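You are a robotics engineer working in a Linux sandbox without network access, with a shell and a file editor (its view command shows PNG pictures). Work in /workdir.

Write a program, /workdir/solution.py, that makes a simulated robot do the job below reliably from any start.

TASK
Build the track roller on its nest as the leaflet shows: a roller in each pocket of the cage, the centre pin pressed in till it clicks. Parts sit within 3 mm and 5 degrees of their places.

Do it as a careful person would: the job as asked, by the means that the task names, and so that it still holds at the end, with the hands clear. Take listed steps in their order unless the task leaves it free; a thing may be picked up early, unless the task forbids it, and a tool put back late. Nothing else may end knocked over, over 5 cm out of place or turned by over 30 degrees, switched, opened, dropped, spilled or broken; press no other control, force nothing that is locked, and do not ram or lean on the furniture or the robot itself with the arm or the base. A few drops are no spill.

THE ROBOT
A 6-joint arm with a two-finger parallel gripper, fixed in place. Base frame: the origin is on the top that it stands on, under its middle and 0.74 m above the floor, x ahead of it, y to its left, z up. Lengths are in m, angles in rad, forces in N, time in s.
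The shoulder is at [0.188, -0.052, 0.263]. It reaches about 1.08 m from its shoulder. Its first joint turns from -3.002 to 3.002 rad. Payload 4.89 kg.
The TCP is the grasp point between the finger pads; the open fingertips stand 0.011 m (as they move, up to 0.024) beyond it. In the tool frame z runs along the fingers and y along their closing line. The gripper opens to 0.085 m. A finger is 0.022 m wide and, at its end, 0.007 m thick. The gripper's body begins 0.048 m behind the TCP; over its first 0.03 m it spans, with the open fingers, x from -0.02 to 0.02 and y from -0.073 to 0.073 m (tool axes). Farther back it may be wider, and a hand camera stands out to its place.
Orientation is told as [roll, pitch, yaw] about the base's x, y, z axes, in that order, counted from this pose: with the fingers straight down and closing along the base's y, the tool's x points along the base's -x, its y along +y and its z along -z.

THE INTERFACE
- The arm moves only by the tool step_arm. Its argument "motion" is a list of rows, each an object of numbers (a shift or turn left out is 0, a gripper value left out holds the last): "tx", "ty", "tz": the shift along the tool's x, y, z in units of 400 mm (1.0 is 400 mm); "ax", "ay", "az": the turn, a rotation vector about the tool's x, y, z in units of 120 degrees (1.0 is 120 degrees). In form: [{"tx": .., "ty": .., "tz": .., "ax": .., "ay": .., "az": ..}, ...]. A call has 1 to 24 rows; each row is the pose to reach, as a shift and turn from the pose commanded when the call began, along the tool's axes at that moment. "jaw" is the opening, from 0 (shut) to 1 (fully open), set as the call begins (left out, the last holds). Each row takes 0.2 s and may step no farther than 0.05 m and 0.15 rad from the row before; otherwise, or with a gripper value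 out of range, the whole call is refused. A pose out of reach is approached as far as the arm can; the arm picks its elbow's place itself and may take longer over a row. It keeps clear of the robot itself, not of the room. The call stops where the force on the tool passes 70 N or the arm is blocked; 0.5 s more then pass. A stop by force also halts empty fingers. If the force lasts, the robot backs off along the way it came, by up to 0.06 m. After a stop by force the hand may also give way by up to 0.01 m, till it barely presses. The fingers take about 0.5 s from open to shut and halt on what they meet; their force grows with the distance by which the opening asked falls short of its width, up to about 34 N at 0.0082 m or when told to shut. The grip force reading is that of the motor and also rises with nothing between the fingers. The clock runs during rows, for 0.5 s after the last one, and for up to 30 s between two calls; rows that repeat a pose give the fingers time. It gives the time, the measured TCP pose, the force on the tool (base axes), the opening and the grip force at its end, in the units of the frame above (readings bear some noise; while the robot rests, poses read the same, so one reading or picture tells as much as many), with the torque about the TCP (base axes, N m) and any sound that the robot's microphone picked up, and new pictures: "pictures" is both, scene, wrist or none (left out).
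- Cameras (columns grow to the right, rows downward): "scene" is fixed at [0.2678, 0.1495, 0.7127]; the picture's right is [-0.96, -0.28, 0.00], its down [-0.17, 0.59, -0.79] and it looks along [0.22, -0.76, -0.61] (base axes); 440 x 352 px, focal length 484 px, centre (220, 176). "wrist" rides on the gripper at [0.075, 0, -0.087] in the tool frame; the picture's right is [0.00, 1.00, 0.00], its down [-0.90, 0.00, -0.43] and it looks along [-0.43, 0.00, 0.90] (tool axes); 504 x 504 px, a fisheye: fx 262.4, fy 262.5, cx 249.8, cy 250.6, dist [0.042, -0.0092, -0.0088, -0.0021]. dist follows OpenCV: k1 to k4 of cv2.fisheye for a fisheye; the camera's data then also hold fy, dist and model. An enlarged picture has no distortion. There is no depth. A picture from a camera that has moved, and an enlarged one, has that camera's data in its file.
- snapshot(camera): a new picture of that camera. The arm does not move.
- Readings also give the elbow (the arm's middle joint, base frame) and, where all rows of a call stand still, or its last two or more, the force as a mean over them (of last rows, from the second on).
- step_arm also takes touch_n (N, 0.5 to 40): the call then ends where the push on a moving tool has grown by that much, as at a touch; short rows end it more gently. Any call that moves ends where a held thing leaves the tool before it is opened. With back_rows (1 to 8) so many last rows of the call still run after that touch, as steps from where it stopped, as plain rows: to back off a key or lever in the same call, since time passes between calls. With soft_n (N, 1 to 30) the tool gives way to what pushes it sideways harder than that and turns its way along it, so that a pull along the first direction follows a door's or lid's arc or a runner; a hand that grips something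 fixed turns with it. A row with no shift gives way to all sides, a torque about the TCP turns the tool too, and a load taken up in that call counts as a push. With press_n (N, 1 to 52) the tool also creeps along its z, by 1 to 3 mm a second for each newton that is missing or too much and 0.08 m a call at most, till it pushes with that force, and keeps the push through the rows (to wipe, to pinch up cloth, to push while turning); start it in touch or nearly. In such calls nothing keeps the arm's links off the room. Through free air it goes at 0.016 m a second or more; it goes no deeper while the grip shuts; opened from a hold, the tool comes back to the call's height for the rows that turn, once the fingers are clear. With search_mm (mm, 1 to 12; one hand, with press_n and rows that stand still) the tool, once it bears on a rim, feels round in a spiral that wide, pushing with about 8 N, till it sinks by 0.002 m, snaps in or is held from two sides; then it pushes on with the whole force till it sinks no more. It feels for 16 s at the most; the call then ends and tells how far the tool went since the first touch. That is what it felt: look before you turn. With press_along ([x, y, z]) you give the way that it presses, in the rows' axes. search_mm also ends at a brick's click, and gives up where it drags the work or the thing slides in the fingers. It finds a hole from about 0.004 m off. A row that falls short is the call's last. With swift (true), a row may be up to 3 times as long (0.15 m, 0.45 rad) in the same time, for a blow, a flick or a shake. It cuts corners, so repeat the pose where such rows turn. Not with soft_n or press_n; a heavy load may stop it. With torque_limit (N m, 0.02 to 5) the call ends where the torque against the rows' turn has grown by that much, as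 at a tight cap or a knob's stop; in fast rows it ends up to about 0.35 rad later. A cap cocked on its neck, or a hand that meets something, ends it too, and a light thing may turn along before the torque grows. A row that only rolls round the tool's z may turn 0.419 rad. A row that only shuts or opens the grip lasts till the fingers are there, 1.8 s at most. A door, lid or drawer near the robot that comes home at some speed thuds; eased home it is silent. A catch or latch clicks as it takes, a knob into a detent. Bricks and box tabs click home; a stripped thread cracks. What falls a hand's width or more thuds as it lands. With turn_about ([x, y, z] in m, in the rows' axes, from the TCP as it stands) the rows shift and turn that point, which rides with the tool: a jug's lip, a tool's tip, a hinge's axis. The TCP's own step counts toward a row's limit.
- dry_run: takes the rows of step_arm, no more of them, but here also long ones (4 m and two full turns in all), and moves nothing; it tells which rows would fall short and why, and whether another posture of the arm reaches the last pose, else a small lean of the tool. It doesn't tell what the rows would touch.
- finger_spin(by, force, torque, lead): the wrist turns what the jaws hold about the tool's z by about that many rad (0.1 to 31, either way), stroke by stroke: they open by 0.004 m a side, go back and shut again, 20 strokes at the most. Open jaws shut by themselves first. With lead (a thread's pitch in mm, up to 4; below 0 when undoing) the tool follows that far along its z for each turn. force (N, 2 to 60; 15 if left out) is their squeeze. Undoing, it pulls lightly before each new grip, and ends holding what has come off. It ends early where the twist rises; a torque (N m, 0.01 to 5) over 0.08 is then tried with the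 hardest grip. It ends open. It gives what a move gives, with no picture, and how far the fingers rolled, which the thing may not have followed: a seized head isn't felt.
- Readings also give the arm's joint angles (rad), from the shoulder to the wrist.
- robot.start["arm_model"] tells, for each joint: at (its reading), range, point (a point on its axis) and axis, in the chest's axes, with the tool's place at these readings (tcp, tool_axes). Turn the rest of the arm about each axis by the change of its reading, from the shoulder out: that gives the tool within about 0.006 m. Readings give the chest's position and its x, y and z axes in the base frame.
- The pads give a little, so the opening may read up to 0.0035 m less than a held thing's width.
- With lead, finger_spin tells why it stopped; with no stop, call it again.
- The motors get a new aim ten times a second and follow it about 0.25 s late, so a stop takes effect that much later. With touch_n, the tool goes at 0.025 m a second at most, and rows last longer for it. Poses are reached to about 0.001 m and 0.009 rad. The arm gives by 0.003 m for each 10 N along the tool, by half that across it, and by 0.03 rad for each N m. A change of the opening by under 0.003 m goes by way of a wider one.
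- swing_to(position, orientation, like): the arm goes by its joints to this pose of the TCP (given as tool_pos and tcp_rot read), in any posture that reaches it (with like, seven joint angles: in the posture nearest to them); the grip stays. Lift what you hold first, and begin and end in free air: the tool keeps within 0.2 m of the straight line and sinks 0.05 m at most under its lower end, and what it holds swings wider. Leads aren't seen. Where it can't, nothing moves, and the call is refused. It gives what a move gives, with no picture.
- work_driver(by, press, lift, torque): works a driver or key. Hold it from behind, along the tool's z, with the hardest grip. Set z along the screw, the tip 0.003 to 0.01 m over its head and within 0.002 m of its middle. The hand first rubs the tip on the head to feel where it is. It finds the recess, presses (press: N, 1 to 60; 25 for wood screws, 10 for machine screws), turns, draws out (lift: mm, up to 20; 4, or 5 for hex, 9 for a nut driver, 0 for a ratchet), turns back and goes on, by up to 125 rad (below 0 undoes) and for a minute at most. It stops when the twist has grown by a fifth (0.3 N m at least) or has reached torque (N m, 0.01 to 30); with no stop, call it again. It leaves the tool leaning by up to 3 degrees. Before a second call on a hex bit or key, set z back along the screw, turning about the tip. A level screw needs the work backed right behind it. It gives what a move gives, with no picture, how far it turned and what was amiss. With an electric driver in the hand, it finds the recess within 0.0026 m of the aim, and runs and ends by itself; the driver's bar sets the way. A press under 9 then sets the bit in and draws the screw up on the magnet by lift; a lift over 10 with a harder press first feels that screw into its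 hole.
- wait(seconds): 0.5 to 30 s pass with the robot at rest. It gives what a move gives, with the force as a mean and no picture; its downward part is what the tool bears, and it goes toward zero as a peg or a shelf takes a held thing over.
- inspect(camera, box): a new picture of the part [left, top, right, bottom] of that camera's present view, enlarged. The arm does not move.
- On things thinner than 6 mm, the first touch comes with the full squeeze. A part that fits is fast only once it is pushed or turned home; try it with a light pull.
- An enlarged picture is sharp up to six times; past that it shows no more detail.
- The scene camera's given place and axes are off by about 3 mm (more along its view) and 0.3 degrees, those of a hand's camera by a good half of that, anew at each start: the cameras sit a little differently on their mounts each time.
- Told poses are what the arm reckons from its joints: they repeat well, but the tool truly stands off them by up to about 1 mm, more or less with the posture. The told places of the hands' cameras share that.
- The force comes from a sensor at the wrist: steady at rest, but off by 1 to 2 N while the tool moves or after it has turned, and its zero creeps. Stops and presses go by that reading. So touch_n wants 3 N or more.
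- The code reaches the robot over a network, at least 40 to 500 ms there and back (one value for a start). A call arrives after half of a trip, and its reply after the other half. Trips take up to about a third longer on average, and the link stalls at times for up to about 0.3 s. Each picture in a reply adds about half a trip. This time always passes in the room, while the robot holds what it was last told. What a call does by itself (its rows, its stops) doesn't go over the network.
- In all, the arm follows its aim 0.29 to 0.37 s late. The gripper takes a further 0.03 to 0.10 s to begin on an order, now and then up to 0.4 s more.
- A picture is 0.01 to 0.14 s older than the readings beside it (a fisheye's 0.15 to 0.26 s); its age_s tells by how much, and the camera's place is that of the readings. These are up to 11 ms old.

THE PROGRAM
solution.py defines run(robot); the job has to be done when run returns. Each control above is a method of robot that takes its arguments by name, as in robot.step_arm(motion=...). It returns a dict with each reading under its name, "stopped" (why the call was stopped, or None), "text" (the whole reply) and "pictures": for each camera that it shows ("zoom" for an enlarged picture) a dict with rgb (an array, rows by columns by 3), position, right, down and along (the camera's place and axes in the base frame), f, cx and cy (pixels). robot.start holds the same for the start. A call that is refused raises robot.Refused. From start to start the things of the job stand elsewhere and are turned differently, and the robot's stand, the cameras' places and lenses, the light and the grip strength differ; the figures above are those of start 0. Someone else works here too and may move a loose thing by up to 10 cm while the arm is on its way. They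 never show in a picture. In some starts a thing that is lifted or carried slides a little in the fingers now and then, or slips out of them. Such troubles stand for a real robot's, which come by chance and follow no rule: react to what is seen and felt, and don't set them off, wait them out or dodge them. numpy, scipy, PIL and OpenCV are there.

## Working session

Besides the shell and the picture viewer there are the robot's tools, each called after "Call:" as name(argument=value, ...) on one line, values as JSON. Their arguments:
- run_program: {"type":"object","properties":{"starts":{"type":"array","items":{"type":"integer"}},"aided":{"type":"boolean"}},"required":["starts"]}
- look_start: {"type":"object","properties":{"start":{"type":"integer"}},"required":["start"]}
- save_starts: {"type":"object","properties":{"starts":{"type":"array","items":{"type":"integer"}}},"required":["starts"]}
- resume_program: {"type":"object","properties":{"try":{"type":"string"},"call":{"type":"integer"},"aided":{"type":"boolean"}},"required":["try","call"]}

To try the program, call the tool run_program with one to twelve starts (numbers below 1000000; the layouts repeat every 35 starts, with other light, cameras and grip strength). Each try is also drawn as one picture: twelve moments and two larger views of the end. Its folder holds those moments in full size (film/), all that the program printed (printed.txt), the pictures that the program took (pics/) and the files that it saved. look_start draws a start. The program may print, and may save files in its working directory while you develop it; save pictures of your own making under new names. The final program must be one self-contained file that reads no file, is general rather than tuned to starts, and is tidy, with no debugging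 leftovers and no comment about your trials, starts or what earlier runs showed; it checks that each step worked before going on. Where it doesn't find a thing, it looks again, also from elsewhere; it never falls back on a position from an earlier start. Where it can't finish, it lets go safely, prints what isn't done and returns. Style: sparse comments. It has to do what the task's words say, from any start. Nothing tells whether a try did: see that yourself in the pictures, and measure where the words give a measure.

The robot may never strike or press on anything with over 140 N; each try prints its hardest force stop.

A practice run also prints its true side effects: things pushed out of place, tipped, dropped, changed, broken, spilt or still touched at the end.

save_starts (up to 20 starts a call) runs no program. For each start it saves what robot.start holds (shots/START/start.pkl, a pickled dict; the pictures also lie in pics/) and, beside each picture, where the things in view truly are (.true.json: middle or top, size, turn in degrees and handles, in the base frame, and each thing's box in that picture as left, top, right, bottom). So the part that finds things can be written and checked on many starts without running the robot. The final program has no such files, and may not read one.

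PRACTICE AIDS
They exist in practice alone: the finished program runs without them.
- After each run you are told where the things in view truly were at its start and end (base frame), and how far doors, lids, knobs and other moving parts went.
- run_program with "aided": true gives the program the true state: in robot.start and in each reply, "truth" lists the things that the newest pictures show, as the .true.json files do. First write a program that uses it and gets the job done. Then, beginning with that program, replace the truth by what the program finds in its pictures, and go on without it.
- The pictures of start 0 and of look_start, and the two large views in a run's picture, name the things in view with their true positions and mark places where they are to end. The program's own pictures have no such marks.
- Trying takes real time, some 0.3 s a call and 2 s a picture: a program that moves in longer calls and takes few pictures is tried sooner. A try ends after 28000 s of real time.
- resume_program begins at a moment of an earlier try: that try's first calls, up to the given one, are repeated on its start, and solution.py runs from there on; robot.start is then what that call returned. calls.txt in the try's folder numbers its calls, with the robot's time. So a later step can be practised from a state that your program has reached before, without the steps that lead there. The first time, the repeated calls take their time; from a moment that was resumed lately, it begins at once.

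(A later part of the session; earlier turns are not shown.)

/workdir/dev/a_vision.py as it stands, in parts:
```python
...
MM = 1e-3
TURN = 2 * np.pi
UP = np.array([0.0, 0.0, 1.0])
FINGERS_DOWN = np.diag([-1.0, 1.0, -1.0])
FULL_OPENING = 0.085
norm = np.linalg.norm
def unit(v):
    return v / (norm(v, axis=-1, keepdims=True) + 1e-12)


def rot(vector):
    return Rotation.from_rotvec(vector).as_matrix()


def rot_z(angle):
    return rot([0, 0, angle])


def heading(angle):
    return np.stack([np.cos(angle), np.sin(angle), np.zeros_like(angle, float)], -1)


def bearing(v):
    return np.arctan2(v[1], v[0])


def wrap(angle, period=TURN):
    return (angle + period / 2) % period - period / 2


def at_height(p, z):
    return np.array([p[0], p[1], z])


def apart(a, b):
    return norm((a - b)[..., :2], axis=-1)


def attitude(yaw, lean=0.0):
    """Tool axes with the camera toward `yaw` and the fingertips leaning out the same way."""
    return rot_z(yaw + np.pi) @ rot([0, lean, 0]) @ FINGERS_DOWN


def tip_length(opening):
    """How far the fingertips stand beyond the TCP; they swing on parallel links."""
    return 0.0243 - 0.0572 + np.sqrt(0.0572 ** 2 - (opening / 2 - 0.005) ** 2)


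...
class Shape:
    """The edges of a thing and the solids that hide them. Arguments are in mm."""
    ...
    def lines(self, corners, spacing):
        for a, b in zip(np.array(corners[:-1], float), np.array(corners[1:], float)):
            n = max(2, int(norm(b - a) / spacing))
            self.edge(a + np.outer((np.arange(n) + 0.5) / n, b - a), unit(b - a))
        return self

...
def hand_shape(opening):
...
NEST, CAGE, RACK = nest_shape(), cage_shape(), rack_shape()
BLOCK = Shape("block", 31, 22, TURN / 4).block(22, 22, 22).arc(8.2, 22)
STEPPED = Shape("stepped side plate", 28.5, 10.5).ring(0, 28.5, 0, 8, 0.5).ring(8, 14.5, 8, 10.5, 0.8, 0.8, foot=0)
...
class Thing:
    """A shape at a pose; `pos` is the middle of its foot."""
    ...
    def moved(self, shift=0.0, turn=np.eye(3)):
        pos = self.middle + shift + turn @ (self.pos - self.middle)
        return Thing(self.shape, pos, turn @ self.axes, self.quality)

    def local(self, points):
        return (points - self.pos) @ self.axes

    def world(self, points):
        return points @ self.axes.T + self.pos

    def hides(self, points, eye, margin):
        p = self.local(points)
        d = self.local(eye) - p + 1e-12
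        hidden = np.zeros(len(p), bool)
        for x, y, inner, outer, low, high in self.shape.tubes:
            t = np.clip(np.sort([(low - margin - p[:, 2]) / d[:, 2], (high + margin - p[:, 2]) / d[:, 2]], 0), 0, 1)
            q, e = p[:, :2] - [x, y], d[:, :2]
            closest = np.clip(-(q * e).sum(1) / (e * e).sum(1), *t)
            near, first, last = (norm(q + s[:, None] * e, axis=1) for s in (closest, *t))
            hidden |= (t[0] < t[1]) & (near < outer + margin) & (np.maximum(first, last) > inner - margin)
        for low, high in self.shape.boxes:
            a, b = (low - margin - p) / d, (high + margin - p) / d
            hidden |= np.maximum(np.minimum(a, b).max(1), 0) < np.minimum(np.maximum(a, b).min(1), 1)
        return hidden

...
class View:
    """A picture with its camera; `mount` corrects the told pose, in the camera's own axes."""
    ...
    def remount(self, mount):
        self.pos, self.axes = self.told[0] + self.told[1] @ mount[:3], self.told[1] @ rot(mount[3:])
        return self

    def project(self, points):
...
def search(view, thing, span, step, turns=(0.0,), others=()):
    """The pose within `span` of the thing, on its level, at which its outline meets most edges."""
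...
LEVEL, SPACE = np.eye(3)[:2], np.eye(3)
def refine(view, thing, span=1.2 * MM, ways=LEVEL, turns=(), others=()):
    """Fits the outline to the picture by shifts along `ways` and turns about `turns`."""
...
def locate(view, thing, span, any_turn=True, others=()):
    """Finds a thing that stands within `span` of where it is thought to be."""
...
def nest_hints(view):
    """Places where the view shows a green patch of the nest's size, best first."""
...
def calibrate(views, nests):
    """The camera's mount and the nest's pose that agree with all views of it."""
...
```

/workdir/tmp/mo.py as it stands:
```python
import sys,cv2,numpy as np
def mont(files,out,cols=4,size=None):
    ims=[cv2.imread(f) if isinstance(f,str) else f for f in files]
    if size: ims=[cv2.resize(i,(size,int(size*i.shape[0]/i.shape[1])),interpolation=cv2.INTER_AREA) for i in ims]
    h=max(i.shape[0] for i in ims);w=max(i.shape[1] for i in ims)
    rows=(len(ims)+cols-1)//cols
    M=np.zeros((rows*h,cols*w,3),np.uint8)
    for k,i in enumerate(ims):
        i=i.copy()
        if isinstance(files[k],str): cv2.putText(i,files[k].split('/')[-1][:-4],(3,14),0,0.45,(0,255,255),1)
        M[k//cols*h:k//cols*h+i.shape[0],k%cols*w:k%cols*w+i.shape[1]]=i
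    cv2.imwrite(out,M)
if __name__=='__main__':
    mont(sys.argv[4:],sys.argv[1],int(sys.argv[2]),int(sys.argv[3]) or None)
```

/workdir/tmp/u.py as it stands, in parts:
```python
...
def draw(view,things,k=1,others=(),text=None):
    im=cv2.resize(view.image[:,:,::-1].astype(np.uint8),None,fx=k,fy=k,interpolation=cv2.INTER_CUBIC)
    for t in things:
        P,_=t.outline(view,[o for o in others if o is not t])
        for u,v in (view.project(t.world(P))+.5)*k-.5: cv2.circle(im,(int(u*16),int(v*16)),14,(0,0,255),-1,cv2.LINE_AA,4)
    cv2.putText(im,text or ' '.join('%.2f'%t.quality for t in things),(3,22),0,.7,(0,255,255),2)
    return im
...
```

View /workdir/tmp/a.png

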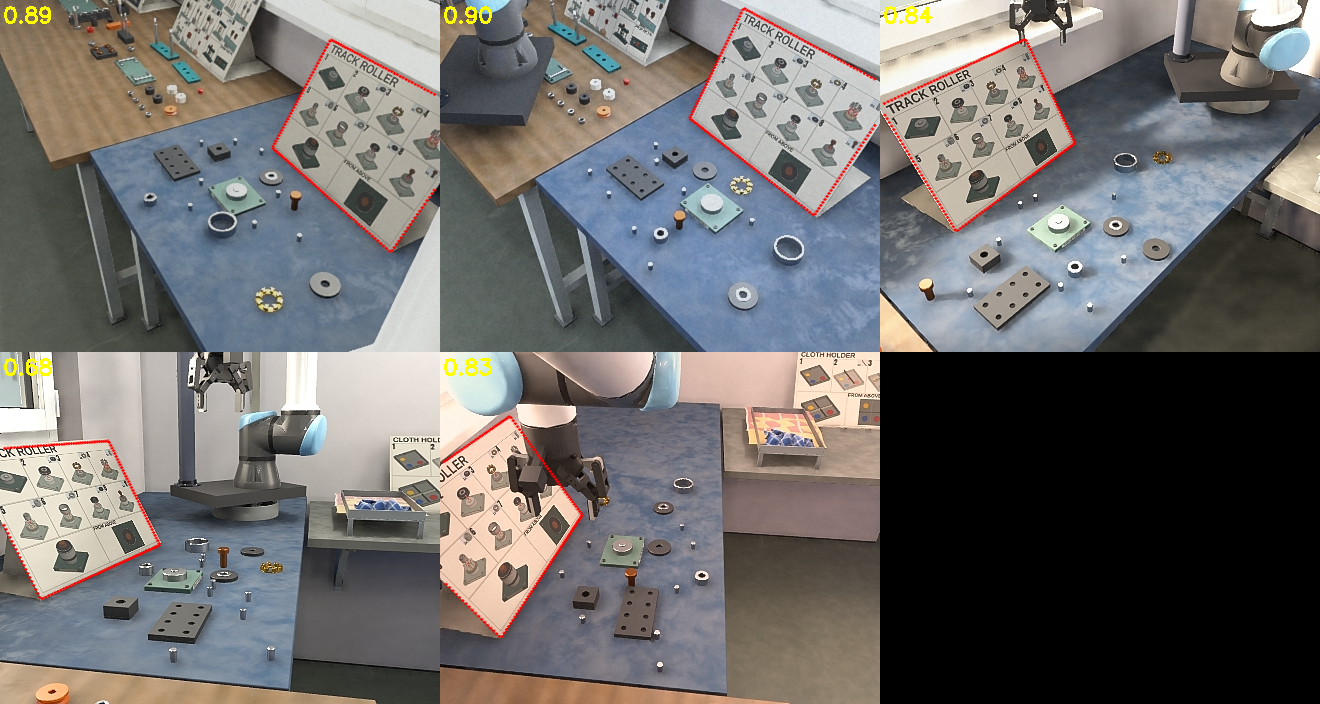

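```bash
cd /workdir; python3 - <<'E'
s=open('dev/a_vision.py').read()
s=s.replace('''BLOCK = Shape(''','''LEAFLET = Shape("leaflet", 210, 265, TURN).lines([(-210, 0, 2), (210, 0, 2), (210, 152, 265), (-210, 152, 265),
                                                  (-210, 0, 2)], 8)
BLOCK = Shape(''')
s=s.replace('''    def hides(self, points, eye, margin):''','''    def distance(self, points):
        p = self.local(points)
        x, y, z = p.T
        if self.shape is LEAFLET:
            solids = [[np.abs(x) - self.shape.radius, 0.5 * z - 0.866 * y, z - self.shape.height]]
        else:
            solids = [np.maximum(low - p, p - high).T for low, high in self.shape.boxes]
            solids += [[np.hypot(x - t[0], y - t[1]) - t[3], np.maximum(t[4] - z, z - t[5])] for t in self.shape.tubes]
        solids = np.array(solids)
        return (norm(np.maximum(solids, 0), axis=1) + np.minimum(solids.max(1), 0)).min(0)

    def hides(self, points, eye, margin):''')
open('dev/a_vision.py','w').write(s)
E
cat > dev/b_arm.py <<'E'
# ---------------------------------------------------------------- the arm

class Kinematics:
    """Elbow-up, wrist-down solutions, with link lengths read from the arm's model."""
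    LOW = np.array([-2.9, -1.5, 0.25, -1.0, 0.5, -2.93])
    HIGH = np.array([2.9, 1.9, 2.75, 4.6, 2.65, 2.93])

    def __init__(self, start):
        model = start["arm_model"]
        point, axis, tcp = np.array(model["point"]), np.array(model["axis"]), np.array(model["tcp"])
        self.shoulder = point[0] + start["chest position"]
        self.upper = norm(np.cross(point[3] - point[1], axis[1]))
        self.fore = norm(np.cross(point[4] - point[3], axis[1]))
        self.side = (point[5] - point[0]) @ axis[1]
        self.wrist = (point[6] - point[5]) @ axis[5]
        self.hand = (tcp - point[5]) @ axis[6]

    def joints(self, pos, axes):
        """The six joint angles for a tool pose, or None if it is out of reach."""
        z = axes[:, 2]
        wrist = pos - self.hand * z - self.shoulder
        if norm(wrist[:2]) < 1.3 * self.side:
            return None
        swing = bearing(wrist) - np.arcsin(self.side / norm(wrist[:2]))
        out, left = heading(swing), heading(swing + np.pi / 2)
        link = unit(np.cross(z, left))
        r, h = (wrist - self.wrist * link) @ out, wrist[2] - self.wrist * link[2]
        bend = (r * r + h * h - self.upper ** 2 - self.fore ** 2) / (2 * self.upper * self.fore)
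        if bend > 1:
            return None
        elbow = np.arccos(bend)
        lift = np.arctan2(r, h) - np.arctan2(self.fore * np.sin(elbow), self.upper + self.fore * bend)
        return np.array([swing, lift, elbow, lift + elbow + np.arctan2(link[2], link @ out),
                         np.arccos(-z @ left), np.arctan2(link @ axes[:, 1], -link @ axes[:, 0])])

    def reaches(self, pos, axes):
        q = self.joints(pos, axes)
        return q is not None and (q > self.LOW).all() and (q < self.HIGH).all()

    def chain(self, q):
        """The elbow, the forearm's end, the wrist's two joints, and the tool's pose."""
        out, left = heading(q[0]), heading(q[0] + np.pi / 2)
        elbow = self.shoulder + self.upper * (np.sin(q[1]) * out + np.cos(q[1]) * UP)
        end = elbow + self.fore * (np.sin(q[1] + q[2]) * out + np.cos(q[1] + q[2]) * UP)
        link = np.cos(q[3] - q[1] - q[2]) * out + np.sin(q[3] - q[1] - q[2]) * UP
        z = np.sin(q[4]) * np.cross(left, link) - np.cos(q[4]) * left
        axes = np.array([-link, np.cross(link, z), z]).T @ rot_z(q[5])
        first = end + self.side * left
        second = first + self.wrist * link
        return elbow, end, first, second, second + self.hand * z, axes

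    def spheres(self, pos, axes, opening):
        """Centres and radii of balls that cover the hand, its camera, the wrist and the forearm."""
        half, tip = opening / 2, tip_length(opening)
        finger = [(x, half + y, tip - z, 0) for x in (-0.011, 0, 0.011) for y in (0, 0.008) for z in (0, 0.018, 0.036)]
        finger += [(x, half + 0.014, tip - z, 0) for x in (-0.007, 0, 0.007) for z in (0.002, 0.02)]
        finger += [(0, half + 0.014, tip - 0.048, 0.017), (0, 0.4 * half + 0.036, tip - 0.068, 0.021),
                   (0, 0.055, -0.075, 0.021)]
        body = [(0, 0, -0.09, 0.042), (0, 0, -0.14, 0.045), (0, 0, -0.19, 0.045), (0.08, 0, -0.1, 0.03),
                (0.05, 0, -0.125, 0.025)]
        balls = np.vstack([finger, np.multiply(finger, [1, -1, 1, 1]), body])
        elbow, end, first, second = self.chain(self.joints(pos, axes))[:4]
        links = np.vstack([a + np.outer(np.linspace(low, 1, n), b - a) for a, b, low, n in
                           ((elbow, end, 0.3, 8), (end, first, -0.2, 5), (first, second, -0.3, 4))])
        return np.vstack([balls[:, :3] @ axes.T + pos, links]), np.r_[balls[:, 3], np.full(len(links), 0.047)]


class Arm:
    """Moves the tool to poses in the base frame and takes pictures."""

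    def __init__(self, robot):
        self.robot, self.model, self.mount = robot, Kinematics(robot.start), np.zeros(6)
        self.heard = ""
        self.read(robot.start)
        self.aim, self.aim_axes = self.pos, self.axes
        self.lens = robot.start["pictures"].get("wrist") or robot.snapshot(camera="wrist")["pictures"]["wrist"]
        view = View(self.lens)
        self.camera, self.camera_axes = (view.pos - self.pos) @ self.axes, self.axes.T @ view.axes

    def read(self, reply):
        self.pos = np.array(reply["tool_pos"])
        self.axes = Rotation.from_euler("xyz", reply["tcp_rot"]).as_matrix() @ FINGERS_DOWN
        self.opening, self.force = reply["opening"], np.array(reply["wrist_force"])
        self.stopped, self.text = reply["stopped"], reply["text"]

    def follow(self, poses, **options):
        """Runs one row for each pose; tells whether the robot stopped short."""
        for first in range(0, len(poses), 24):
            rows, batch = [], poses[first:first + 24]
            for pos, axes in batch:
                turn = Rotation.from_matrix(self.aim_axes.T @ axes).as_rotvec() / (TURN / 3)
                values = np.r_[(pos - self.aim) @ self.aim_axes / 0.4, turn].tolist()
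                rows.append(dict(zip(("tx", "ty", "tz", "ax", "ay", "az"), values)))
            self.read(self.robot.step_arm(motion=rows, **options))
            way = unit(batch[-1][0] - self.aim)
            self.aim, self.aim_axes = batch[-1]
            if self.stopped:
                self.aim = self.aim + way * ((self.pos - self.aim) @ way)
            if norm(self.pos - self.aim) > 2.5 * MM or norm(self.axes - self.aim_axes) > 0.03:
                self.aim, self.aim_axes = self.pos, self.axes
            if self.stopped:
                return True
        return False

    def line(self, pos, axes=None, stride=0.02):
        axes = self.aim_axes if axes is None else axes
        turn = Rotation.from_matrix(axes @ self.aim_axes.T).as_rotvec()
        n = int(max(norm(pos - self.aim) / stride, norm(turn) / 0.12)) + 1
        return [(self.aim + s * (pos - self.aim), rot(s * turn) @ self.aim_axes) for s in np.arange(1, n + 1) / n]

    def move(self, pos, axes=None, stride=0.02, rest=0, **options):
        poses = self.line(pos, axes, stride)
        return self.follow(poses + poses[-1:] * rest, **options)

    def jaw(self, opening):
        self.move(self.aim, rest=1, jaw=float(np.clip(opening / FULL_OPENING, 0, 1)))

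    def feel(self, z, stride=MM):
        """Goes straight down to height z or to a touch; tells whether it touched."""
        return self.move(at_height(self.aim, z), stride=stride, touch_n=4)

    def route(self, pos, axes, height):
        """Rows that rise to `height`, swing over by the joints and come down; None if out of reach."""
        ends = [(at_height(p, max(p[2], height)), a) for p, a in ((self.aim, self.aim_axes), (pos, axes))]
        start, goal = (self.model.joints(*end) for end in ends)
        if start is None or goal is None:
            return None
        fine = [self.model.chain(start + s * (goal - start))[4:] for s in np.linspace(0, 1, 13)]
        n = int(12 * max(max(norm(a[0] - b[0]) / 0.04, norm(a[1] - b[1]) / 0.19) for a, b in zip(fine, fine[1:]))) + 1
        poses = [self.model.chain(start + s * (goal - start))[4:] for s in np.r_[(np.arange(n) + 0.5) / n, 1]]
        rise, fall = (np.linspace(a, b, int(np.ceil(norm(a - b) / 0.025)) + 1)[1:]
                      for a, b in ((self.aim, ends[0][0]), (ends[1][0], pos)))
        return [(p, self.aim_axes) for p in rise] + poses + [(p, axes) for p in fall]

    def view(self, picture):
        return View(picture, self.mount, Thing(hand_shape(self.opening), self.pos, self.axes))

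    def look(self):
        return self.view(self.robot.snapshot(camera="wrist")["pictures"]["wrist"])

    def zoom(self, point, radius):
        """An enlarged picture of what lies within `radius` of a point."""
        lens = View(self.lens)
        lens.told = self.pos + self.axes @ self.camera, self.axes @ self.camera_axes
        lens.remount(self.mount)
        half = int(np.clip(np.arctan(radius / norm(point - lens.pos)) * lens.focal[0], 40, 200))
        u, v = np.clip(np.rint(lens.project(point)), half, lens.size - half).astype(int).tolist()
        reply = self.robot.inspect(camera="wrist", box=[u - half, v - half, u + half, v + half])
        return self.view(reply["pictures"]["zoom"])


E
cat > dev/c_bench.py <<'E'
# ---------------------------------------------------------------- the bench

class GiveUp(Exception):
    """The job cannot go on."""


class Bench:
    """Knows where things stand and takes the hand between them."""

    def __init__(self, robot):
        self.robot, self.arm = robot, Arm(robot)
        self.nest, self.leaflet = None, None
        self.fixtures, self.loose, self.built = [], [], []

    def things(self, but=None):
        return [t for t in self.fixtures + self.built + self.loose if t is not but]

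    def room(self, centres, radii, but=None):
        """The smallest gap between these balls and anything that stands on or behind the bench."""
        gap = 0.1
        for thing in self.things(but):
            near = norm(centres - thing.middle, axis=1) - radii < thing.shape.radius + thing.shape.height + gap
            if near.any():
                gap = min(gap, (thing.distance(centres[near]) - radii[near]).min())
        if self.leaflet:
            wall = self.nest.local(self.leaflet.pos)[1] + 0.19
            gap = min(gap, (self.leaflet.distance(centres) - radii).min() - 0.008,
                      (wall - self.nest.local(centres)[:, 1] - radii).min())
        return gap

    def clearance(self, pos, axes, opening, but=None):
        if not self.arm.model.reaches(pos, axes):
            return -1.0
        centres, radii = self.arm.model.spheres(pos, axes, opening)
        return min(self.room(centres, radii, but), (centres[:, 2] - radii)[radii > 0].min())

    def effort(self, pos, axes):
        """How far the joints have to turn to reach a pose."""
        model = self.arm.model
        return np.abs(model.joints(pos, axes) - model.joints(self.arm.aim, self.arm.aim_axes)).max()

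    def travel(self, pos, axes, held=None, **options):
        """Goes to a pose by the lowest route that is clear; `held` is a part in the tool's frame."""
        arm, best = self.arm, (-np.inf, None)
        opening = max(arm.opening, options.get("jaw", 0) * FULL_OPENING)

        def gap(p, a):
            centres, radii = arm.model.spheres(p, a, opening)
            load = held.world(held.shape.points[::4]) if held else np.array([[0, 0, tip_length(0)]])
            centres, radii = np.vstack([centres, load @ a.T + p]), np.r_[radii, np.zeros(len(load))]
            return min(self.room(centres, radii), (centres[:, 2] - radii).min())

        for height in min(pos[2], arm.aim[2]) + np.r_[np.arange(0, 0.12, 0.015), np.arange(0.12, 0.4, 0.04)]:
            poses = arm.route(pos, axes, height)
            if poses is None:
                break
            level = [pose for pose in poses if pose[0][2] > height - 1e-4 or
                     min(apart(pose[0], pos), apart(pose[0], arm.aim)) > 1e-4]
            worst = min(gap(*pose) for pose in level)
            if worst > best[0] + MM:
                best = worst, poses
            if worst > 0.012:
                break
        if best[0] < 0.002:
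            raise GiveUp("no clear way for the arm")
        return arm.follow(best[1] + [(pos, axes)], **options)

    def vantage(self, point, distance, slant=0.0, yaw=None):
        """A clear pose from which the camera looks down on a point, `slant` off the vertical if it can."""
        arm, options = self.arm, []
        for lean in np.arange(0, 0.9, 0.2):
            for turn in np.arange(24) * TURN / 24:
                for angle in (0.0, 0.15, 0.3, 0.45):
                    axes = attitude(turn, lean)
                    ray = axes @ [-np.sin(angle), 0, np.cos(angle)]
                    pos = point - distance * ray - axes @ arm.camera
                    if arm.model.reaches(pos + 0.02 * UP, axes) and arm.model.reaches(pos, axes):
                        cost = abs(np.arccos(-ray[2]) - slant) + abs(angle - 0.3) * 0.8 + 0.8 * lean
                        cost += 0.05 * self.effort(pos, axes) if yaw is None else abs(wrap(turn - yaw))
                        options.append((cost, pos, axes))
        for _, pos, axes in sorted(options, key=lambda option: option[0]):
            if self.clearance(pos, axes, FULL_OPENING) > 0.015:
                return pos, axes
        return None

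    def find_nest(self):
        arm = self.arm
        for attempt in range(3):
            scene = View(self.robot.snapshot(camera="scene")["pictures"]["scene"])
            for hint in nest_hints(scene if attempt != 1 else arm.look()):
                out = at_height(hint - arm.model.shoulder, 0)
                pos = at_height(arm.model.shoulder + unit(out) * np.clip(norm(out) - 0.05, 0.4, 0.7), 0.33)
                arm.follow(arm.route(pos, attitude(bearing(-out)), 0.36), jaw=1.0)
                arm.move(arm.aim)
                nest = locate(arm.zoom(hint, 0.11), Thing(NEST, at_height(hint, 0)), 0.035)
                if nest.quality > 0.45:
                    return nest
        raise GiveUp("the nest is not in sight")

    def find_leaflet(self):
        """Finds the leaflet behind either long side of the nest and turns the nest's y toward it."""
        views = [self.arm.look(), View(self.robot.snapshot(camera="scene")["pictures"]["scene"])]
        found = []
        for nest in (self.nest, self.nest.moved(turn=rot_z(np.pi))):
            guess = Thing(LEAFLET, nest.world(np.array([0, 0.2, 0])), nest.axes)
            for view in views:
                leaflet = search(view, guess, 0.16, 0.008, np.arange(-0.44, 0.45, 0.04))
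                leaflet = search(view, leaflet, 0.012, 0.003, np.arange(-0.03, 0.031, 0.01))
                found.append((sum(search(v, leaflet, 0.008, 0.004).quality for v in views), leaflet, nest))
        _, self.leaflet, self.nest = max(found, key=lambda f: f[0])

    def measure_nest(self):
        """Calibrates the hand camera on the nest from all sides, and the heights by a touch."""
        arm, views, nests = self.arm, [], []
        home = bearing(arm.model.shoulder - self.nest.pos) - 0.2
        for turn, height in ((0, 0.17), (-2.2, 0.085), (-0.7, 0.085), (0.7, 0.085), (2.2, 0.085)):
            axes = attitude(home + turn)
            self.travel(self.nest.pos + height * UP - 0.01 * axes[:, 0], axes)
            views.append(arm.zoom(self.nest.middle, 0.065))
            nests.append(refine(views[-1], locate(views[-1], self.nest, 0.01, False), 3 * MM, SPACE))
        arm.mount, self.nest, misfit = calibrate(views, nests)
        print("calibration", np.round(arm.mount * 1e3, 2), self.nest.pos, misfit, [round(n.quality, 2) for n in nests])
        self.travel(self.nest.pos + (NEST.height + tip_length(0) + 0.012) * UP, attitude(home + 1), jaw=0.0)
        if not arm.feel(arm.aim[2] - 0.022):
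            raise GiveUp("the nest is not where it was seen")
        rise = arm.pos[2] - tip_length(0) - NEST.height - self.nest.pos[2]
        print("rise", rise)
        self.nest = self.nest.moved(rise * UP)
        arm.mount[:3] -= rise * arm.camera_axes[2]
        arm.move(arm.aim + 0.03 * UP)


E
cat > dev/hook.py <<'E'
import pickle, time
np.set_printoptions(precision=4, suppress=True, linewidth=200, legacy='1.25')
LOG = []
_view = Arm.view
def _logged_view(self, picture):
    v = _view(self, picture)
    p = dict(picture); p['rgb'] = cv2.imencode('.png', picture['rgb'])[1]
    import inspect
    LOG.append(dict(pic=p, mount=self.mount.copy(), pos=self.pos, axes=self.axes, opening=self.opening, tag=inspect.stack()[2].function))
    return v
Arm.view = _logged_view
def save_log(**extra):
    pickle.dump((LOG, extra), open('log.pkl', 'wb'))
E
cat > dev/x3.py <<'E'
def run(robot):
    b=Bench(robot); arm=b.arm; t0=time.time()
    try:
        b.nest=b.find_nest(); b.find_leaflet(); print('nest',b.nest.quality,'leaflet',b.nest.local(b.leaflet.pos),b.leaflet.quality)
        b.measure_nest(); b.fixtures=[b.nest]
        for x,y in ((-.25,-.11),(0,-.11),(.25,-.11),(.25,.1),(0,.1),(-.25,.1)):
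            p=b.nest.world(np.array([x,y,0])); pose=b.vantage(p,.3)
            if pose is None: print('none',x,y); continue
            b.travel(*pose,jaw=1.0); arm.zoom(p,.165); arm.look()
        print(time.time()-t0)
    finally: save_log(nest=(b.nest.pos,b.nest.axes),leaflet=(b.leaflet.pos,b.leaflet.axes))
E
cat dev/[a-d]_*.py dev/hook.py dev/x3.py > solution.py
cat >> tmp/u.py <<'E'
def loadlog(d):
    L,ex=pickle.load(open(d+'/log.pkl','rb')); V=[]
    for l in L:
        p=dict(l['pic']); p['rgb']=cv2.imdecode(p['rgb'],1)
        v=View(p,l['mount'],Thing(hand_shape(l['opening']),l['pos'],l['axes'])); v.tag=l['tag']; v.l=l; V.append(v)
    return V,ex
E
cat > tmp/t3.py <<'E'
exec(open('tmp/u.py').read())
d=pickle.load(open('shots/2/start.pkl','rb')); K=Kinematics(d); print(vars(K))
for l in pickle.load(open('runs/005_start2/log.pkl','rb'))[::3]:
    q=K.joints(l['p'],l['R']); c=K.chain(q); print(q-np.delete(l['q'],2),norm(c[4]-l['p']),norm(c[5]-l['R']))
print(attitude(0,.5))
E
python3 tmp/t3.py
```

```text
{'shoulder': array([0.06  , 0.0001, 0.2631]), 'upper': np.float64(0.425006781075756), 'fore': np.float64(0.3919447345179393), 'side': np.float64(0.13395207000000003), 'wrist': np.float64(-0.10000185999999997), 'hand': np.float64(0.2421084)}
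[-0.0001  0.5136 -0.9179 -0.4051 -0.0066  0.0019] 1.0017425597451067e-13 5.36578742192507e-16
[-0.0006  0.4365 -0.8699 -0.4327  0.0038 -0.0006] 9.990127375534257e-14 3.898805395166686e-16
[-0.0001  0.4352 -0.8672 -0.4321 -0.0002 -0.0001] 1.0009979755061138e-13 2.395483119090527e-16
[ 0.0002  0.4366 -0.8704 -0.4349 -0.0039 -0.0018] 1.0005771060791185e-13 4.794669189803233e-16
[ 0.0002  0.4367 -0.8703 -0.4348 -0.0039 -0.0018] 1.0005782320976699e-13 4.794669189803233e-16
[-0.      0.4188 -0.8652 -0.4458 -0.005  -0.001 ] 9.994350967752943e-14 3.591074658013217e-16
[[ 0.8776 -0.      0.4794]
 [-0.     -1.     -0.    ]
 [ 0.4794  0.     -0.8776]]
```

```bash
cd /workdir; sed -i 's/self.wrist = (point\[6\] - point\[5\]) @ axis\[5\]/self.wrist = (point[5] - point[6]) @ axis[5]/; s/np.arccos(-z @ left)/np.arccos(z @ left)/; s/np.cross(left, link) - np.cos(q\[4\]) \* left/np.cross(left, link) + np.cos(q[4]) * left/' dev/b_arm.py; python3 tmp/t3.py | head -4; cat dev/[a-d]_*.py dev/hook.py dev/x3.py > solution.py
```

```text
{'shoulder': array([0.06  , 0.0001, 0.2631]), 'upper': np.float64(0.425006781075756), 'fore': np.float64(0.3919447345179393), 'side': np.float64(0.13395207000000003), 'wrist': np.float64(0.10000185999999997), 'hand': np.float64(0.2421084)}
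[-0.0001  0.0004  0.0002 -0.0002  0.0002  0.0019] 1.0006051310530264e-13 6.094328861896324e-16
[-0.0006  0.0001 -0.0003  0.0006 -0.0002 -0.0006] 9.994360000648188e-14 4.126692899670253e-16
[-0.0001 -0.0001  0.0012  0.0011 -0.0002 -0.0001] 9.998544605058311e-14 3.624073724456315e-16
```

Call:
run_program(starts=[0,24], aided=true)

```text
start 0: the program crashed; ended at 42 s after 19 calls; force stops 0; side effects: none; picture: runs/007_start0/film.png
truly, at the start (base frame, m): stepped side plate middle [0.403, -0.756, 0.005], turned -64.0 degrees; roller cage middle [0.335, -0.403, 0.005], turned 64.0 degrees; inner ring middle [0.646, -0.594, 0.01], turned 57.0 degrees; outer ring middle [0.468, -0.56, 0.011], turned 67.0 degrees; flat side plate middle [0.242, -0.465, 0.004], turned -33.0 degrees; bearing roller middle [0.404, -0.581, 0.009], turned -65.0 degrees; bearing roller middle [0.556, -0.687, 0.009], turned 177.0 degrees; bearing roller middle [0.552, -0.597, 0.009], turned -97.0 degrees; bearing roller middle [0.375, -0.694, 0.009], turned 166.0 degrees; bearing roller middle [0.307, -0.569, 0.009], turned -20.0 degrees; centre pin middle [0.332, -0.664, 0.022], turned 113.0 degrees; leaflet middle [0.208, -0.801, 0.133], turned 136.0 degrees
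truly, at the end (base frame, m): stepped side plate middle [0.403, -0.756, 0.005], turned -64.0 degrees; roller cage middle [0.335, -0.403, 0.005], turned 64.0 degrees; inner ring middle [0.646, -0.594, 0.01], turned 57.0 degrees; outer ring middle [0.468, -0.56, 0.011], turned 67.0 degrees; bearing roller middle [0.404, -0.581, 0.009], turned -65.0 degrees; bearing roller middle [0.556, -0.687, 0.009], turned 177.0 degrees; bearing roller middle [0.447, -0.847, 0.009], turned 152.0 degrees; bearing roller middle [0.552, -0.597, 0.009], turned -97.0 degrees; bearing roller middle [0.375, -0.694, 0.009], turned 166.0 degrees; bearing roller middle [0.523, -0.873, 0.009], turned -31.0 degrees; bearing roller middle [0.307, -0.569, 0.009], turned -20.0 degrees; centre pin middle [0.332, -0.664, 0.022], turned 113.0 degrees; leaflet middle [0.208, -0.801, 0.133], turned 136.0 degrees; belt pulley middle [0.745, -0.981, 0.007], turned 135.0 degrees; spacer sleeve middle [0.798, -0.943, 0.006], turned 135.0 degrees
nest 0.6644914789041109 leaflet [ 0.0871  0.1859 -0.    ] 0.9100731347635902
calibration [ 0.58 -0.23  4.32 -3.61 -1.87 -0.76] [ 0.4669 -0.6669  0.    ] 0.538456479605979 [0.72, 0.73, 0.77, 0.73, 0.74]
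rise -0.00028627906900569565
Traceback (most recent call last):
  File "solution.py", line 736, in run
    b.travel(*pose,jaw=1.0); arm.zoom(p,.165); arm.look()
    ~~~~~~~~^^^^^^^^^^^^^^^
  File "solution.py", line 641, in travel
    worst = min(gap(*pose) for pose in level)
  File "solution.py", line 641, in <genexpr>
    worst = min(gap(*pose) for pose in level)
                ~~~^^^^^^^
  File "solution.py", line 633, in gap
    return min(self.room(centres, radii), (centres[:, 2] - radii).min())
               ~~~~~~~~~^^^^^^^^^^^^^^^^
  File "solution.py", line 606, in room
    gap = min(gap, (thing.distance(centres[near]) - radii[near]).min())
                    ~~~~~~~~~~~~~~^^^^^^^^^^^^^^^
  File "solution.py", line 191, in distance
    solids = np.array(solids)
ValueError: setting an array element with a sequence. The requested array has an inhomogeneous shape after 1 dimensions. The detected shape was (9,) + inhomogeneous part.

start 24: the program crashed; ended at 34 s after 19 calls; force stops 0; side effects: none; picture: runs/007_start24/film.png
truly, at the start (base frame, m): stepped side plate middle [0.889, 0.028, 0.005], turned 115.0 degrees; roller cage middle [0.714, -0.025, 0.005], turned 90.0 degrees; inner ring middle [0.81, 0.059, 0.01], turned -153.0 degrees; outer ring middle [0.848, 0.131, 0.011], turned -4.0 degrees; flat side plate middle [0.975, 0.093, 0.004], turned -88.0 degrees; bearing roller middle [0.664, -0.026, 0.009], turned 56.0 degrees; bearing roller middle [0.796, -0.051, 0.009], turned -77.0 degrees; bearing roller middle [0.742, 0.224, 0.009], turned 125.0 degrees; bearing roller middle [0.47, -0.041, 0.009], turned 9.0 degrees; bearing roller middle [0.602, 0.146, 0.009], turned -121.0 degrees; bearing roller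 middle [0.583, 0.232, 0.009], turned 29.0 degrees; bearing roller middle [0.754, 0.051, 0.009], turned 4.0 degrees; bearing roller middle [0.801, 0.264, 0.009], turned -40.0 degrees; centre pin middle [0.696, 0.082, 0.022], turned -11.0 degrees; spacer sleeve middle [0.269, 0.102, 0.006], turned 0.0 degrees; belt pulley middle [0.28, 0.167, 0.007], turned 0.0 degrees
truly, at the end (base frame, m): stepped side plate middle [0.889, 0.028, 0.005], turned 115.0 degrees; roller cage middle [0.714, -0.025, 0.005], turned 90.0 degrees; inner ring middle [0.81, 0.059, 0.01], turned -153.0 degrees; outer ring middle [0.848, 0.131, 0.011], turned -4.0 degrees; flat side plate middle [0.975, 0.093, 0.004], turned -88.0 degrees; bearing roller middle [0.664, -0.026, 0.009], turned 56.0 degrees; bearing roller middle [0.796, -0.051, 0.009], turned -77.0 degrees; bearing roller middle [0.742, 0.224, 0.009], turned 125.0 degrees; bearing roller middle [0.47, -0.041, 0.009], turned 9.0 degrees; bearing roller middle [0.602, 0.146, 0.009], turned -121.0 degrees; bearing roller middle [0.583, 0.232, 0.009], turned 29.0 degrees; bearing roller middle [0.754, 0.051, 0.009], turned 4.0 degrees; bearing roller middle [0.801, 0.264, 0.009], turned -40.0 degrees; centre pin middle [0.696, 0.082, 0.022], turned -11.0 degrees; leaflet middle [0.751, 0.404, 0.133], turned -4.0 degrees; belt pulley middle [0.28, 0.167, 0.007], turned 0.0 degrees
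nest 0.7320697220643734 leaflet [0.0451 0.1601 0.    ] 0.7610347690112063
calibration [-1.75  0.15  1.01 -3.32  1.96  0.25] [0.7    0.1435 0.    ] 0.5162101439195123 [0.73, 0.76, 0.69, 0.78, 0.84]
rise -8.213658552510758e-05
solution.py:660: RuntimeWarning: invalid value encountered in arccos
  cost = abs(np.arccos(-ray[2]) - slant) + abs(angle - 0.3) * 0.8 + 0.8 * lean
Traceback (most recent call last):
  File "solution.py", line 736, in run
    b.travel(*pose,jaw=1.0); arm.zoom(p,.165); arm.look()
    ~~~~~~~~^^^^^^^^^^^^^^^
  File "solution.py", line 641, in travel
    worst = min(gap(*pose) for pose in level)
  File "solution.py", line 641, in <genexpr>
    worst = min(gap(*pose) for pose in level)
                ~~~^^^^^^^
  File "solution.py", line 633, in gap
    return min(self.room(centres, radii), (centres[:, 2] - radii).min())
               ~~~~~~~~~^^^^^^^^^^^^^^^^
  File "solution.py", line 606, in room
    gap = min(gap, (thing.distance(centres[near]) - radii[near]).min())
                    ~~~~~~~~~~~~~~^^^^^^^^^^^^^^^
  File "solution.py", line 191, in distance
    solids = np.array(solids)
ValueError: setting an array element with a sequence. The requested array has an inhomogeneous shape after 1 dimensions. The detected shape was (9,) + inhomogeneous part.
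```

```bash
cd /workdir; python3 - <<'E'
s=open('dev/a_vision.py').read()
s=s.replace('''        solids = np.array(solids)
        return (norm(np.maximum(solids, 0), axis=1) + np.minimum(solids.max(1), 0)).min(0)''','''        return np.min([norm(np.maximum(s, 0), axis=0) + np.minimum(np.max(s, 0), 0) for s in solids], 0)''')
open('dev/a_vision.py','w').write(s)
s=open('dev/c_bench.py').read()
s=s.replace("abs(np.arccos(-ray[2]) - slant)","abs(abs(angle - lean) - slant)")
open('dev/c_bench.py','w').write(s)
E
cat dev/[a-d]_*.py dev/hook.py dev/x3.py > solution.py
```

```text
(no output)
```

Call:
run_program(starts=[0,24,5,16,30,25], aided=true)

```text
start 0: the program ran to its end; ended at 76 s after 38 calls; force stops 0; side effects: none; picture: runs/008_start0/film.png
truly, at the start (base frame, m): stepped side plate middle [0.403, -0.756, 0.005], turned -64.0 degrees; roller cage middle [0.335, -0.403, 0.005], turned 64.0 degrees; inner ring middle [0.646, -0.594, 0.01], turned 57.0 degrees; outer ring middle [0.468, -0.56, 0.011], turned 67.0 degrees; flat side plate middle [0.242, -0.465, 0.004], turned -33.0 degrees; bearing roller middle [0.404, -0.581, 0.009], turned -65.0 degrees; bearing roller middle [0.556, -0.687, 0.009], turned 177.0 degrees; bearing roller middle [0.552, -0.597, 0.009], turned -97.0 degrees; bearing roller middle [0.375, -0.694, 0.009], turned 166.0 degrees; bearing roller middle [0.307, -0.569, 0.009], turned -20.0 degrees; centre pin middle [0.332, -0.664, 0.022], turned 113.0 degrees; leaflet middle [0.208, -0.801, 0.133], turned 136.0 degrees
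truly, at the end (base frame, m): stepped side plate middle [0.403, -0.756, 0.005], turned -64.0 degrees; roller cage middle [0.335, -0.403, 0.005], turned 64.0 degrees; inner ring middle [0.646, -0.594, 0.01], turned 57.0 degrees; outer ring middle [0.468, -0.56, 0.011], turned 67.0 degrees; bearing roller middle [0.404, -0.581, 0.009], turned -65.0 degrees; bearing roller middle [0.556, -0.687, 0.009], turned 177.0 degrees; bearing roller middle [0.447, -0.847, 0.009], turned 152.0 degrees; bearing roller middle [0.606, -0.843, 0.009], turned -158.0 degrees; bearing roller middle [0.552, -0.597, 0.009], turned -97.0 degrees; bearing roller middle [0.523, -0.873, 0.009], turned -31.0 degrees; belt pulley middle [0.745, -0.981, 0.007], turned 135.0 degrees; nylon roller middle [0.74, -1.054, 0.01], turned 135.0 degrees; spacer sleeve middle [0.798, -0.943, 0.006], turned 135.0 degrees; leaflet middle [0.208, -0.801, 0.133], turned 136.0 degrees; end cap middle [0.699, -1.119, 0.007], turned 135.0 degrees; rubber roller middle [0.805, -1.031, 0.01], turned 135.0 degrees
nest 0.6678968861874301 leaflet [0.0871 0.1859 0.    ] 0.9099179877194995
calibration [ 0.54 -0.32  4.36 -3.86 -1.5  -0.9 ] [ 0.4669 -0.6669  0.    ] 0.5065310188447473 [0.75, 0.73, 0.78, 0.73, 0.73]
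rise -0.0002850510551302525
90.85956907272339

start 24: the program ran to its end; ended at 52 s after 37 calls; force stops 0; side effects: none; picture: runs/008_start24/film.png
truly, at the start (base frame, m): stepped side plate middle [0.889, 0.028, 0.005], turned 115.0 degrees; roller cage middle [0.714, -0.025, 0.005], turned 90.0 degrees; inner ring middle [0.81, 0.059, 0.01], turned -153.0 degrees; outer ring middle [0.848, 0.131, 0.011], turned -4.0 degrees; flat side plate middle [0.975, 0.093, 0.004], turned -88.0 degrees; bearing roller middle [0.664, -0.026, 0.009], turned 56.0 degrees; bearing roller middle [0.796, -0.051, 0.009], turned -77.0 degrees; bearing roller middle [0.742, 0.224, 0.009], turned 125.0 degrees; bearing roller middle [0.47, -0.041, 0.009], turned 9.0 degrees; bearing roller middle [0.602, 0.146, 0.009], turned -121.0 degrees; bearing roller middle [0.583, 0.232, 0.009], turned 29.0 degrees; bearing roller middle [0.754, 0.051, 0.009], turned 4.0 degrees; bearing roller middle [0.801, 0.264, 0.009], turned -40.0 degrees; centre pin middle [0.696, 0.082, 0.022], turned -11.0 degrees; spacer sleeve middle [0.269, 0.102, 0.006], turned 0.0 degrees; belt pulley middle [0.28, 0.167, 0.007], turned 0.0 degrees
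truly, at the end (base frame, m): stepped side plate middle [0.889, 0.028, 0.005], turned 115.0 degrees; roller cage middle [0.714, -0.025, 0.005], turned 90.0 degrees; inner ring middle [0.81, 0.059, 0.01], turned -153.0 degrees; outer ring middle [0.848, 0.131, 0.011], turned -4.0 degrees; flat side plate middle [0.975, 0.093, 0.004], turned -88.0 degrees; bearing roller middle [0.664, -0.026, 0.009], turned 56.0 degrees; bearing roller middle [0.796, -0.051, 0.009], turned -77.0 degrees; bearing roller middle [0.742, 0.224, 0.009], turned 125.0 degrees; bearing roller middle [0.47, -0.041, 0.009], turned 9.0 degrees; bearing roller middle [0.602, 0.146, 0.009], turned -121.0 degrees; bearing roller middle [0.583, 0.232, 0.009], turned 29.0 degrees; bearing roller middle [0.754, 0.051, 0.009], turned 4.0 degrees; bearing roller middle [0.801, 0.264, 0.009], turned -40.0 degrees; centre pin middle [0.696, 0.082, 0.022], turned -11.0 degrees; leaflet middle [0.751, 0.404, 0.133], turned -4.0 degrees; belt pulley middle [0.28, 0.167, 0.007], turned 0.0 degrees
nest 0.7225998300176585 leaflet [ 0.0451  0.1601 -0.    ] 0.7636555811526939
calibration [-1.9   0.21  0.99 -2.97  2.8   0.15] [0.7    0.1435 0.    ] 0.5786207375014701 [0.74, 0.75, 0.69, 0.77, 0.85]
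rise -8.193057449433841e-05
73.83931136131287

start 5: the program ran to its end; ended at 50 s after 37 calls; force stops 0; side effects: none; picture: runs/008_start5/film.png
truly, at the start (base frame, m): stepped side plate middle [0.908, -0.069, 0.005], turned 3.0 degrees; roller cage middle [0.955, 0.085, 0.005], turned 150.0 degrees; inner ring middle [0.806, 0.179, 0.01], turned 174.0 degrees; outer ring middle [0.778, -0.024, 0.011], turned -28.0 degrees; flat side plate middle [0.88, 0.188, 0.004], turned -48.0 degrees; bearing roller middle [0.726, -0.113, 0.009], turned -123.0 degrees; bearing roller middle [0.705, -0.042, 0.009], turned -10.0 degrees; bearing roller middle [0.464, 0.036, 0.009], turned 116.0 degrees; bearing roller middle [0.884, 0.116, 0.009], turned -130.0 degrees; bearing roller middle [0.663, -0.021, 0.009], turned -122.0 degrees; bearing roller middle [0.676, 0.012, 0.009], turned 162.0 degrees; bearing roller middle [0.761, 0.19, 0.009], turned -88.0 degrees; bearing roller middle [0.842, 0.099, 0.009], turned -145.0 degrees; centre pin middle [0.655, -0.095, 0.022], turned -61.0 degrees
truly, at the end (base frame, m): stepped side plate middle [0.908, -0.069, 0.005], turned 3.0 degrees; roller cage middle [0.955, 0.085, 0.005], turned 150.0 degrees; inner ring middle [0.806, 0.179, 0.01], turned 174.0 degrees; outer ring middle [0.778, -0.024, 0.011], turned -28.0 degrees; flat side plate middle [0.88, 0.188, 0.004], turned -48.0 degrees; bearing roller middle [0.726, -0.113, 0.009], turned -123.0 degrees; bearing roller middle [0.705, -0.042, 0.009], turned -10.0 degrees; bearing roller middle [0.464, 0.036, 0.009], turned 116.0 degrees; bearing roller middle [0.884, 0.116, 0.009], turned -130.0 degrees; bearing roller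 middle [0.663, -0.021, 0.009], turned -122.0 degrees; bearing roller middle [0.676, 0.012, 0.009], turned 162.0 degrees; bearing roller middle [0.761, 0.19, 0.009], turned -88.0 degrees; bearing roller middle [0.842, 0.099, 0.009], turned -145.0 degrees; centre pin middle [0.655, -0.095, 0.022], turned -61.0 degrees; leaflet middle [0.72, 0.355, 0.133], turned 2.0 degrees; belt pulley middle [0.33, 0.117, 0.007], turned 0.0 degrees
nest 0.6386745691904884 leaflet [-0.0372  0.1763 -0.    ] 0.8273038093021448
calibration [ 1.4  -0.85  2.28  8.45  0.02  1.64] [0.7496 0.093  0.    ] 0.7281773690497578 [0.75, 0.75, 0.77, 0.71, 0.69]
rise -8.302318659859226e-05
74.19412779808044

start 16: the program ran to its end; ended at 54 s after 37 calls; force stops 0; side effects: none; picture: runs/008_start16/film.png
truly, at the start (base frame, m): stepped side plate middle [0.576, -0.435, 0.005], turned -46.0 degrees; roller cage middle [0.326, -0.289, 0.005], turned 5.0 degrees; inner ring middle [0.696, -0.526, 0.01], turned 65.0 degrees; outer ring middle [0.353, -0.391, 0.011], turned 141.0 degrees; flat side plate middle [0.646, -0.356, 0.004], turned -63.0 degrees; bearing roller middle [0.74, -0.725, 0.009], turned 126.0 degrees; bearing roller middle [0.785, -0.501, 0.009], turned 0.0 degrees; bearing roller middle [0.499, -0.65, 0.009], turned 72.0 degrees; bearing roller middle [0.611, -0.686, 0.009], turned 33.0 degrees; bearing roller middle [0.673, -0.427, 0.009], turned 47.0 degrees; bearing roller middle [0.736, -0.554, 0.009], turned -140.0 degrees; bearing roller middle [0.476, -0.616, 0.009], turned -22.0 degrees; bearing roller middle [0.48, -0.431, 0.009], turned -125.0 degrees; centre pin middle [0.74, -0.8, 0.022], turned 66.0 degrees; leaflet middle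 [0.348, -0.728, 0.133], turned 141.0 degrees
truly, at the end (base frame, m): stepped side plate middle [0.576, -0.435, 0.005], turned -46.0 degrees; roller cage middle [0.326, -0.289, 0.005], turned 5.0 degrees; inner ring middle [0.696, -0.526, 0.01], turned 65.0 degrees; outer ring middle [0.353, -0.391, 0.011], turned 141.0 degrees; flat side plate middle [0.646, -0.356, 0.004], turned -63.0 degrees; bearing roller middle [0.74, -0.725, 0.009], turned 126.0 degrees; bearing roller middle [0.785, -0.501, 0.009], turned 0.0 degrees; bearing roller middle [0.499, -0.65, 0.009], turned 72.0 degrees; bearing roller middle [0.611, -0.686, 0.009], turned 33.0 degrees; bearing roller middle [0.673, -0.427, 0.009], turned 47.0 degrees; bearing roller middle [0.736, -0.554, 0.009], turned -140.0 degrees; bearing roller middle [0.476, -0.616, 0.009], turned -22.0 degrees; bearing roller middle [0.48, -0.431, 0.009], turned -125.0 degrees; centre pin middle [0.74, -0.8, 0.022], turned 66.0 degrees; belt pulley middle [0.851, -0.874, 0.007], turned 135.0 degrees; spacer sleeve middle [0.905, -0.836, 0.006], turned 135.0 degrees
nest 0.6789472889510515 leaflet [ 0.0474  0.1866 -0.    ] 0.7419673231000478
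calibration [ 0.17  0.06  3.13  0.26 -1.27  0.36] [ 0.5722 -0.5586  0.    ] 0.5646363770648597 [0.77, 0.75, 0.8, 0.71, 0.69]
rise -0.00028447084423156334
solution.py:461: RuntimeWarning: invalid value encountered in arccos
  elbow = np.arccos(bend)
70.1626992225647

start 30: the program ran to its end; ended at 53 s after 37 calls; force stops 0; side effects: none; picture: runs/008_start30/film.png
truly, at the start (base frame, m): stepped side plate middle [0.709, -0.577, 0.005], turned 75.0 degrees; roller cage middle [0.802, -0.525, 0.005], turned 106.0 degrees; inner ring middle [0.738, -0.442, 0.01], turned 0.0 degrees; outer ring middle [0.652, -0.507, 0.011], turned 40.0 degrees; flat side plate middle [0.804, -0.354, 0.004], turned -56.0 degrees; bearing roller middle [0.452, -0.308, 0.009], turned 162.0 degrees; bearing roller middle [0.685, -0.213, 0.009], turned -157.0 degrees; bearing roller middle [0.391, -0.228, 0.009], turned 91.0 degrees; bearing roller middle [0.483, -0.07, 0.009], turned -169.0 degrees; bearing roller middle [0.597, -0.437, 0.009], turned -101.0 degrees; bearing roller middle [0.74, -0.38, 0.009], turned 149.0 degrees; bearing roller middle [0.402, -0.349, 0.009], turned 126.0 degrees; bearing roller middle [0.795, -0.278, 0.009], turned -114.0 degrees; centre pin middle [0.57, -0.356, 0.022], turned 56.0 degrees; end cap middle [0.433, 0.129, 0.007], turned -45.0 degrees; nylon roller middle [0.392, 0.064, 0.01], turned -45.0 degrees
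truly, at the end (base frame, m): stepped side plate middle [0.709, -0.577, 0.005], turned 75.0 degrees; roller cage middle [0.802, -0.525, 0.005], turned 106.0 degrees; inner ring middle [0.738, -0.442, 0.01], turned 0.0 degrees; outer ring middle [0.652, -0.507, 0.011], turned 40.0 degrees; flat side plate middle [0.804, -0.354, 0.004], turned -56.0 degrees; bearing roller middle [0.452, -0.308, 0.009], turned 162.0 degrees; bearing roller middle [0.685, -0.213, 0.009], turned -157.0 degrees; bearing roller middle [0.391, -0.228, 0.009], turned 91.0 degrees; bearing roller middle [0.483, -0.07, 0.009], turned -169.0 degrees; bearing roller middle [0.597, -0.437, 0.009], turned -101.0 degrees; bearing roller middle [0.74, -0.38, 0.009], turned 149.0 degrees; bearing roller middle [0.402, -0.349, 0.009], turned 126.0 degrees; bearing roller middle [0.795, -0.278, 0.009], turned -114.0 degrees; centre pin middle [0.57, -0.356, 0.022], turned 56.0 degrees; belt pulley middle [0.387, -0.009, 0.007], turned -45.0 degrees; end cap middle [0.433, 0.129, 0.007], turned -45.0 degrees
nest 0.7507700968576493 leaflet [ 0.0621  0.1827 -0.    ] 0.958056286708245
calibration [ 0.73  0.15 -0.18  2.78 -2.78 -1.75] [ 0.6656 -0.3227 -0.    ] 0.5688493142734299 [0.78, 0.77, 0.76, 0.77, 0.77]
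rise -8.068144569368593e-05
71.01994037628174

start 25: the program ran to its end; ended at 50 s after 37 calls; force stops 0; side effects: none; picture: runs/008_start25/film.png
truly, at the start (base frame, m): stepped side plate middle [0.544, -0.508, 0.005], turned -66.0 degrees; roller cage middle [0.623, -0.574, 0.005], turned -145.0 degrees; inner ring middle [0.704, -0.342, 0.01], turned -138.0 degrees; outer ring middle [0.665, -0.645, 0.011], turned -143.0 degrees; flat side plate middle [0.8, -0.481, 0.004], turned -125.0 degrees; bearing roller middle [0.706, -0.395, 0.009], turned 75.0 degrees; bearing roller middle [0.37, -0.384, 0.009], turned 124.0 degrees; bearing roller middle [0.625, -0.356, 0.009], turned 79.0 degrees; bearing roller middle [0.491, -0.282, 0.009], turned 76.0 degrees; bearing roller middle [0.583, -0.437, 0.009], turned -38.0 degrees; bearing roller middle [0.526, -0.614, 0.009], turned -55.0 degrees; bearing roller middle [0.444, -0.254, 0.009], turned 112.0 degrees; bearing roller middle [0.449, -0.488, 0.009], turned 157.0 degrees; centre pin middle [0.435, -0.43, 0.022], turned 74.0 degrees; spacer sleeve middle [0.333, -0.189, 0.006], turned -45.0 degrees; spacer sleeve middle [0.299, -0.155, 0.006], turned -45.0 degrees
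truly, at the end (base frame, m): stepped side plate middle [0.544, -0.508, 0.005], turned -66.0 degrees; roller cage middle [0.623, -0.574, 0.005], turned -145.0 degrees; inner ring middle [0.704, -0.342, 0.01], turned -138.0 degrees; outer ring middle [0.665, -0.645, 0.011], turned -143.0 degrees; flat side plate middle [0.8, -0.481, 0.004], turned -125.0 degrees; bearing roller middle [0.706, -0.395, 0.009], turned 75.0 degrees; bearing roller middle [0.37, -0.384, 0.009], turned 124.0 degrees; bearing roller middle [0.625, -0.356, 0.009], turned 79.0 degrees; bearing roller middle [0.491, -0.282, 0.009], turned 76.0 degrees; bearing roller middle [0.583, -0.437, 0.009], turned -38.0 degrees; bearing roller middle [0.526, -0.614, 0.009], turned -55.0 degrees; bearing roller middle [0.444, -0.254, 0.009], turned 112.0 degrees; bearing roller middle [0.449, -0.488, 0.009], turned 157.0 degrees; centre pin middle [0.435, -0.43, 0.022], turned 74.0 degrees; belt pulley middle [0.387, -0.151, 0.007], turned -45.0 degrees; end cap middle [0.433, -0.013, 0.007], turned -45.0 degrees
nest 0.7155700980839457 leaflet [0.0161 0.1549 0.    ] 0.9521090710628536
calibration [ 0.93  0.75  3.77  0.51 -0.95 -0.16] [ 0.6667 -0.4654  0.    ] 0.5083590258100219 [0.78, 0.79, 0.81, 0.74, 0.78]
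rise -0.00038438336995143783
solution.py:461: RuntimeWarning: invalid value encountered in arccos
  elbow = np.arccos(bend)
71.85314750671387
```

```bash
cd /workdir; cat > tmp/t4.py <<'E'
exec(open('tmp/u.py').read())
ims=[]
for d in sorted(glob.glob('runs/008_*')):
    V,ex=loadlog(d); ims+=[draw(v,[]) for v in V if v.tag=='run' and v.fisheye is None]
mont(ims,'tmp/a.png',9,215)
E
python3 tmp/t4.py
```

```text
(no output)
```

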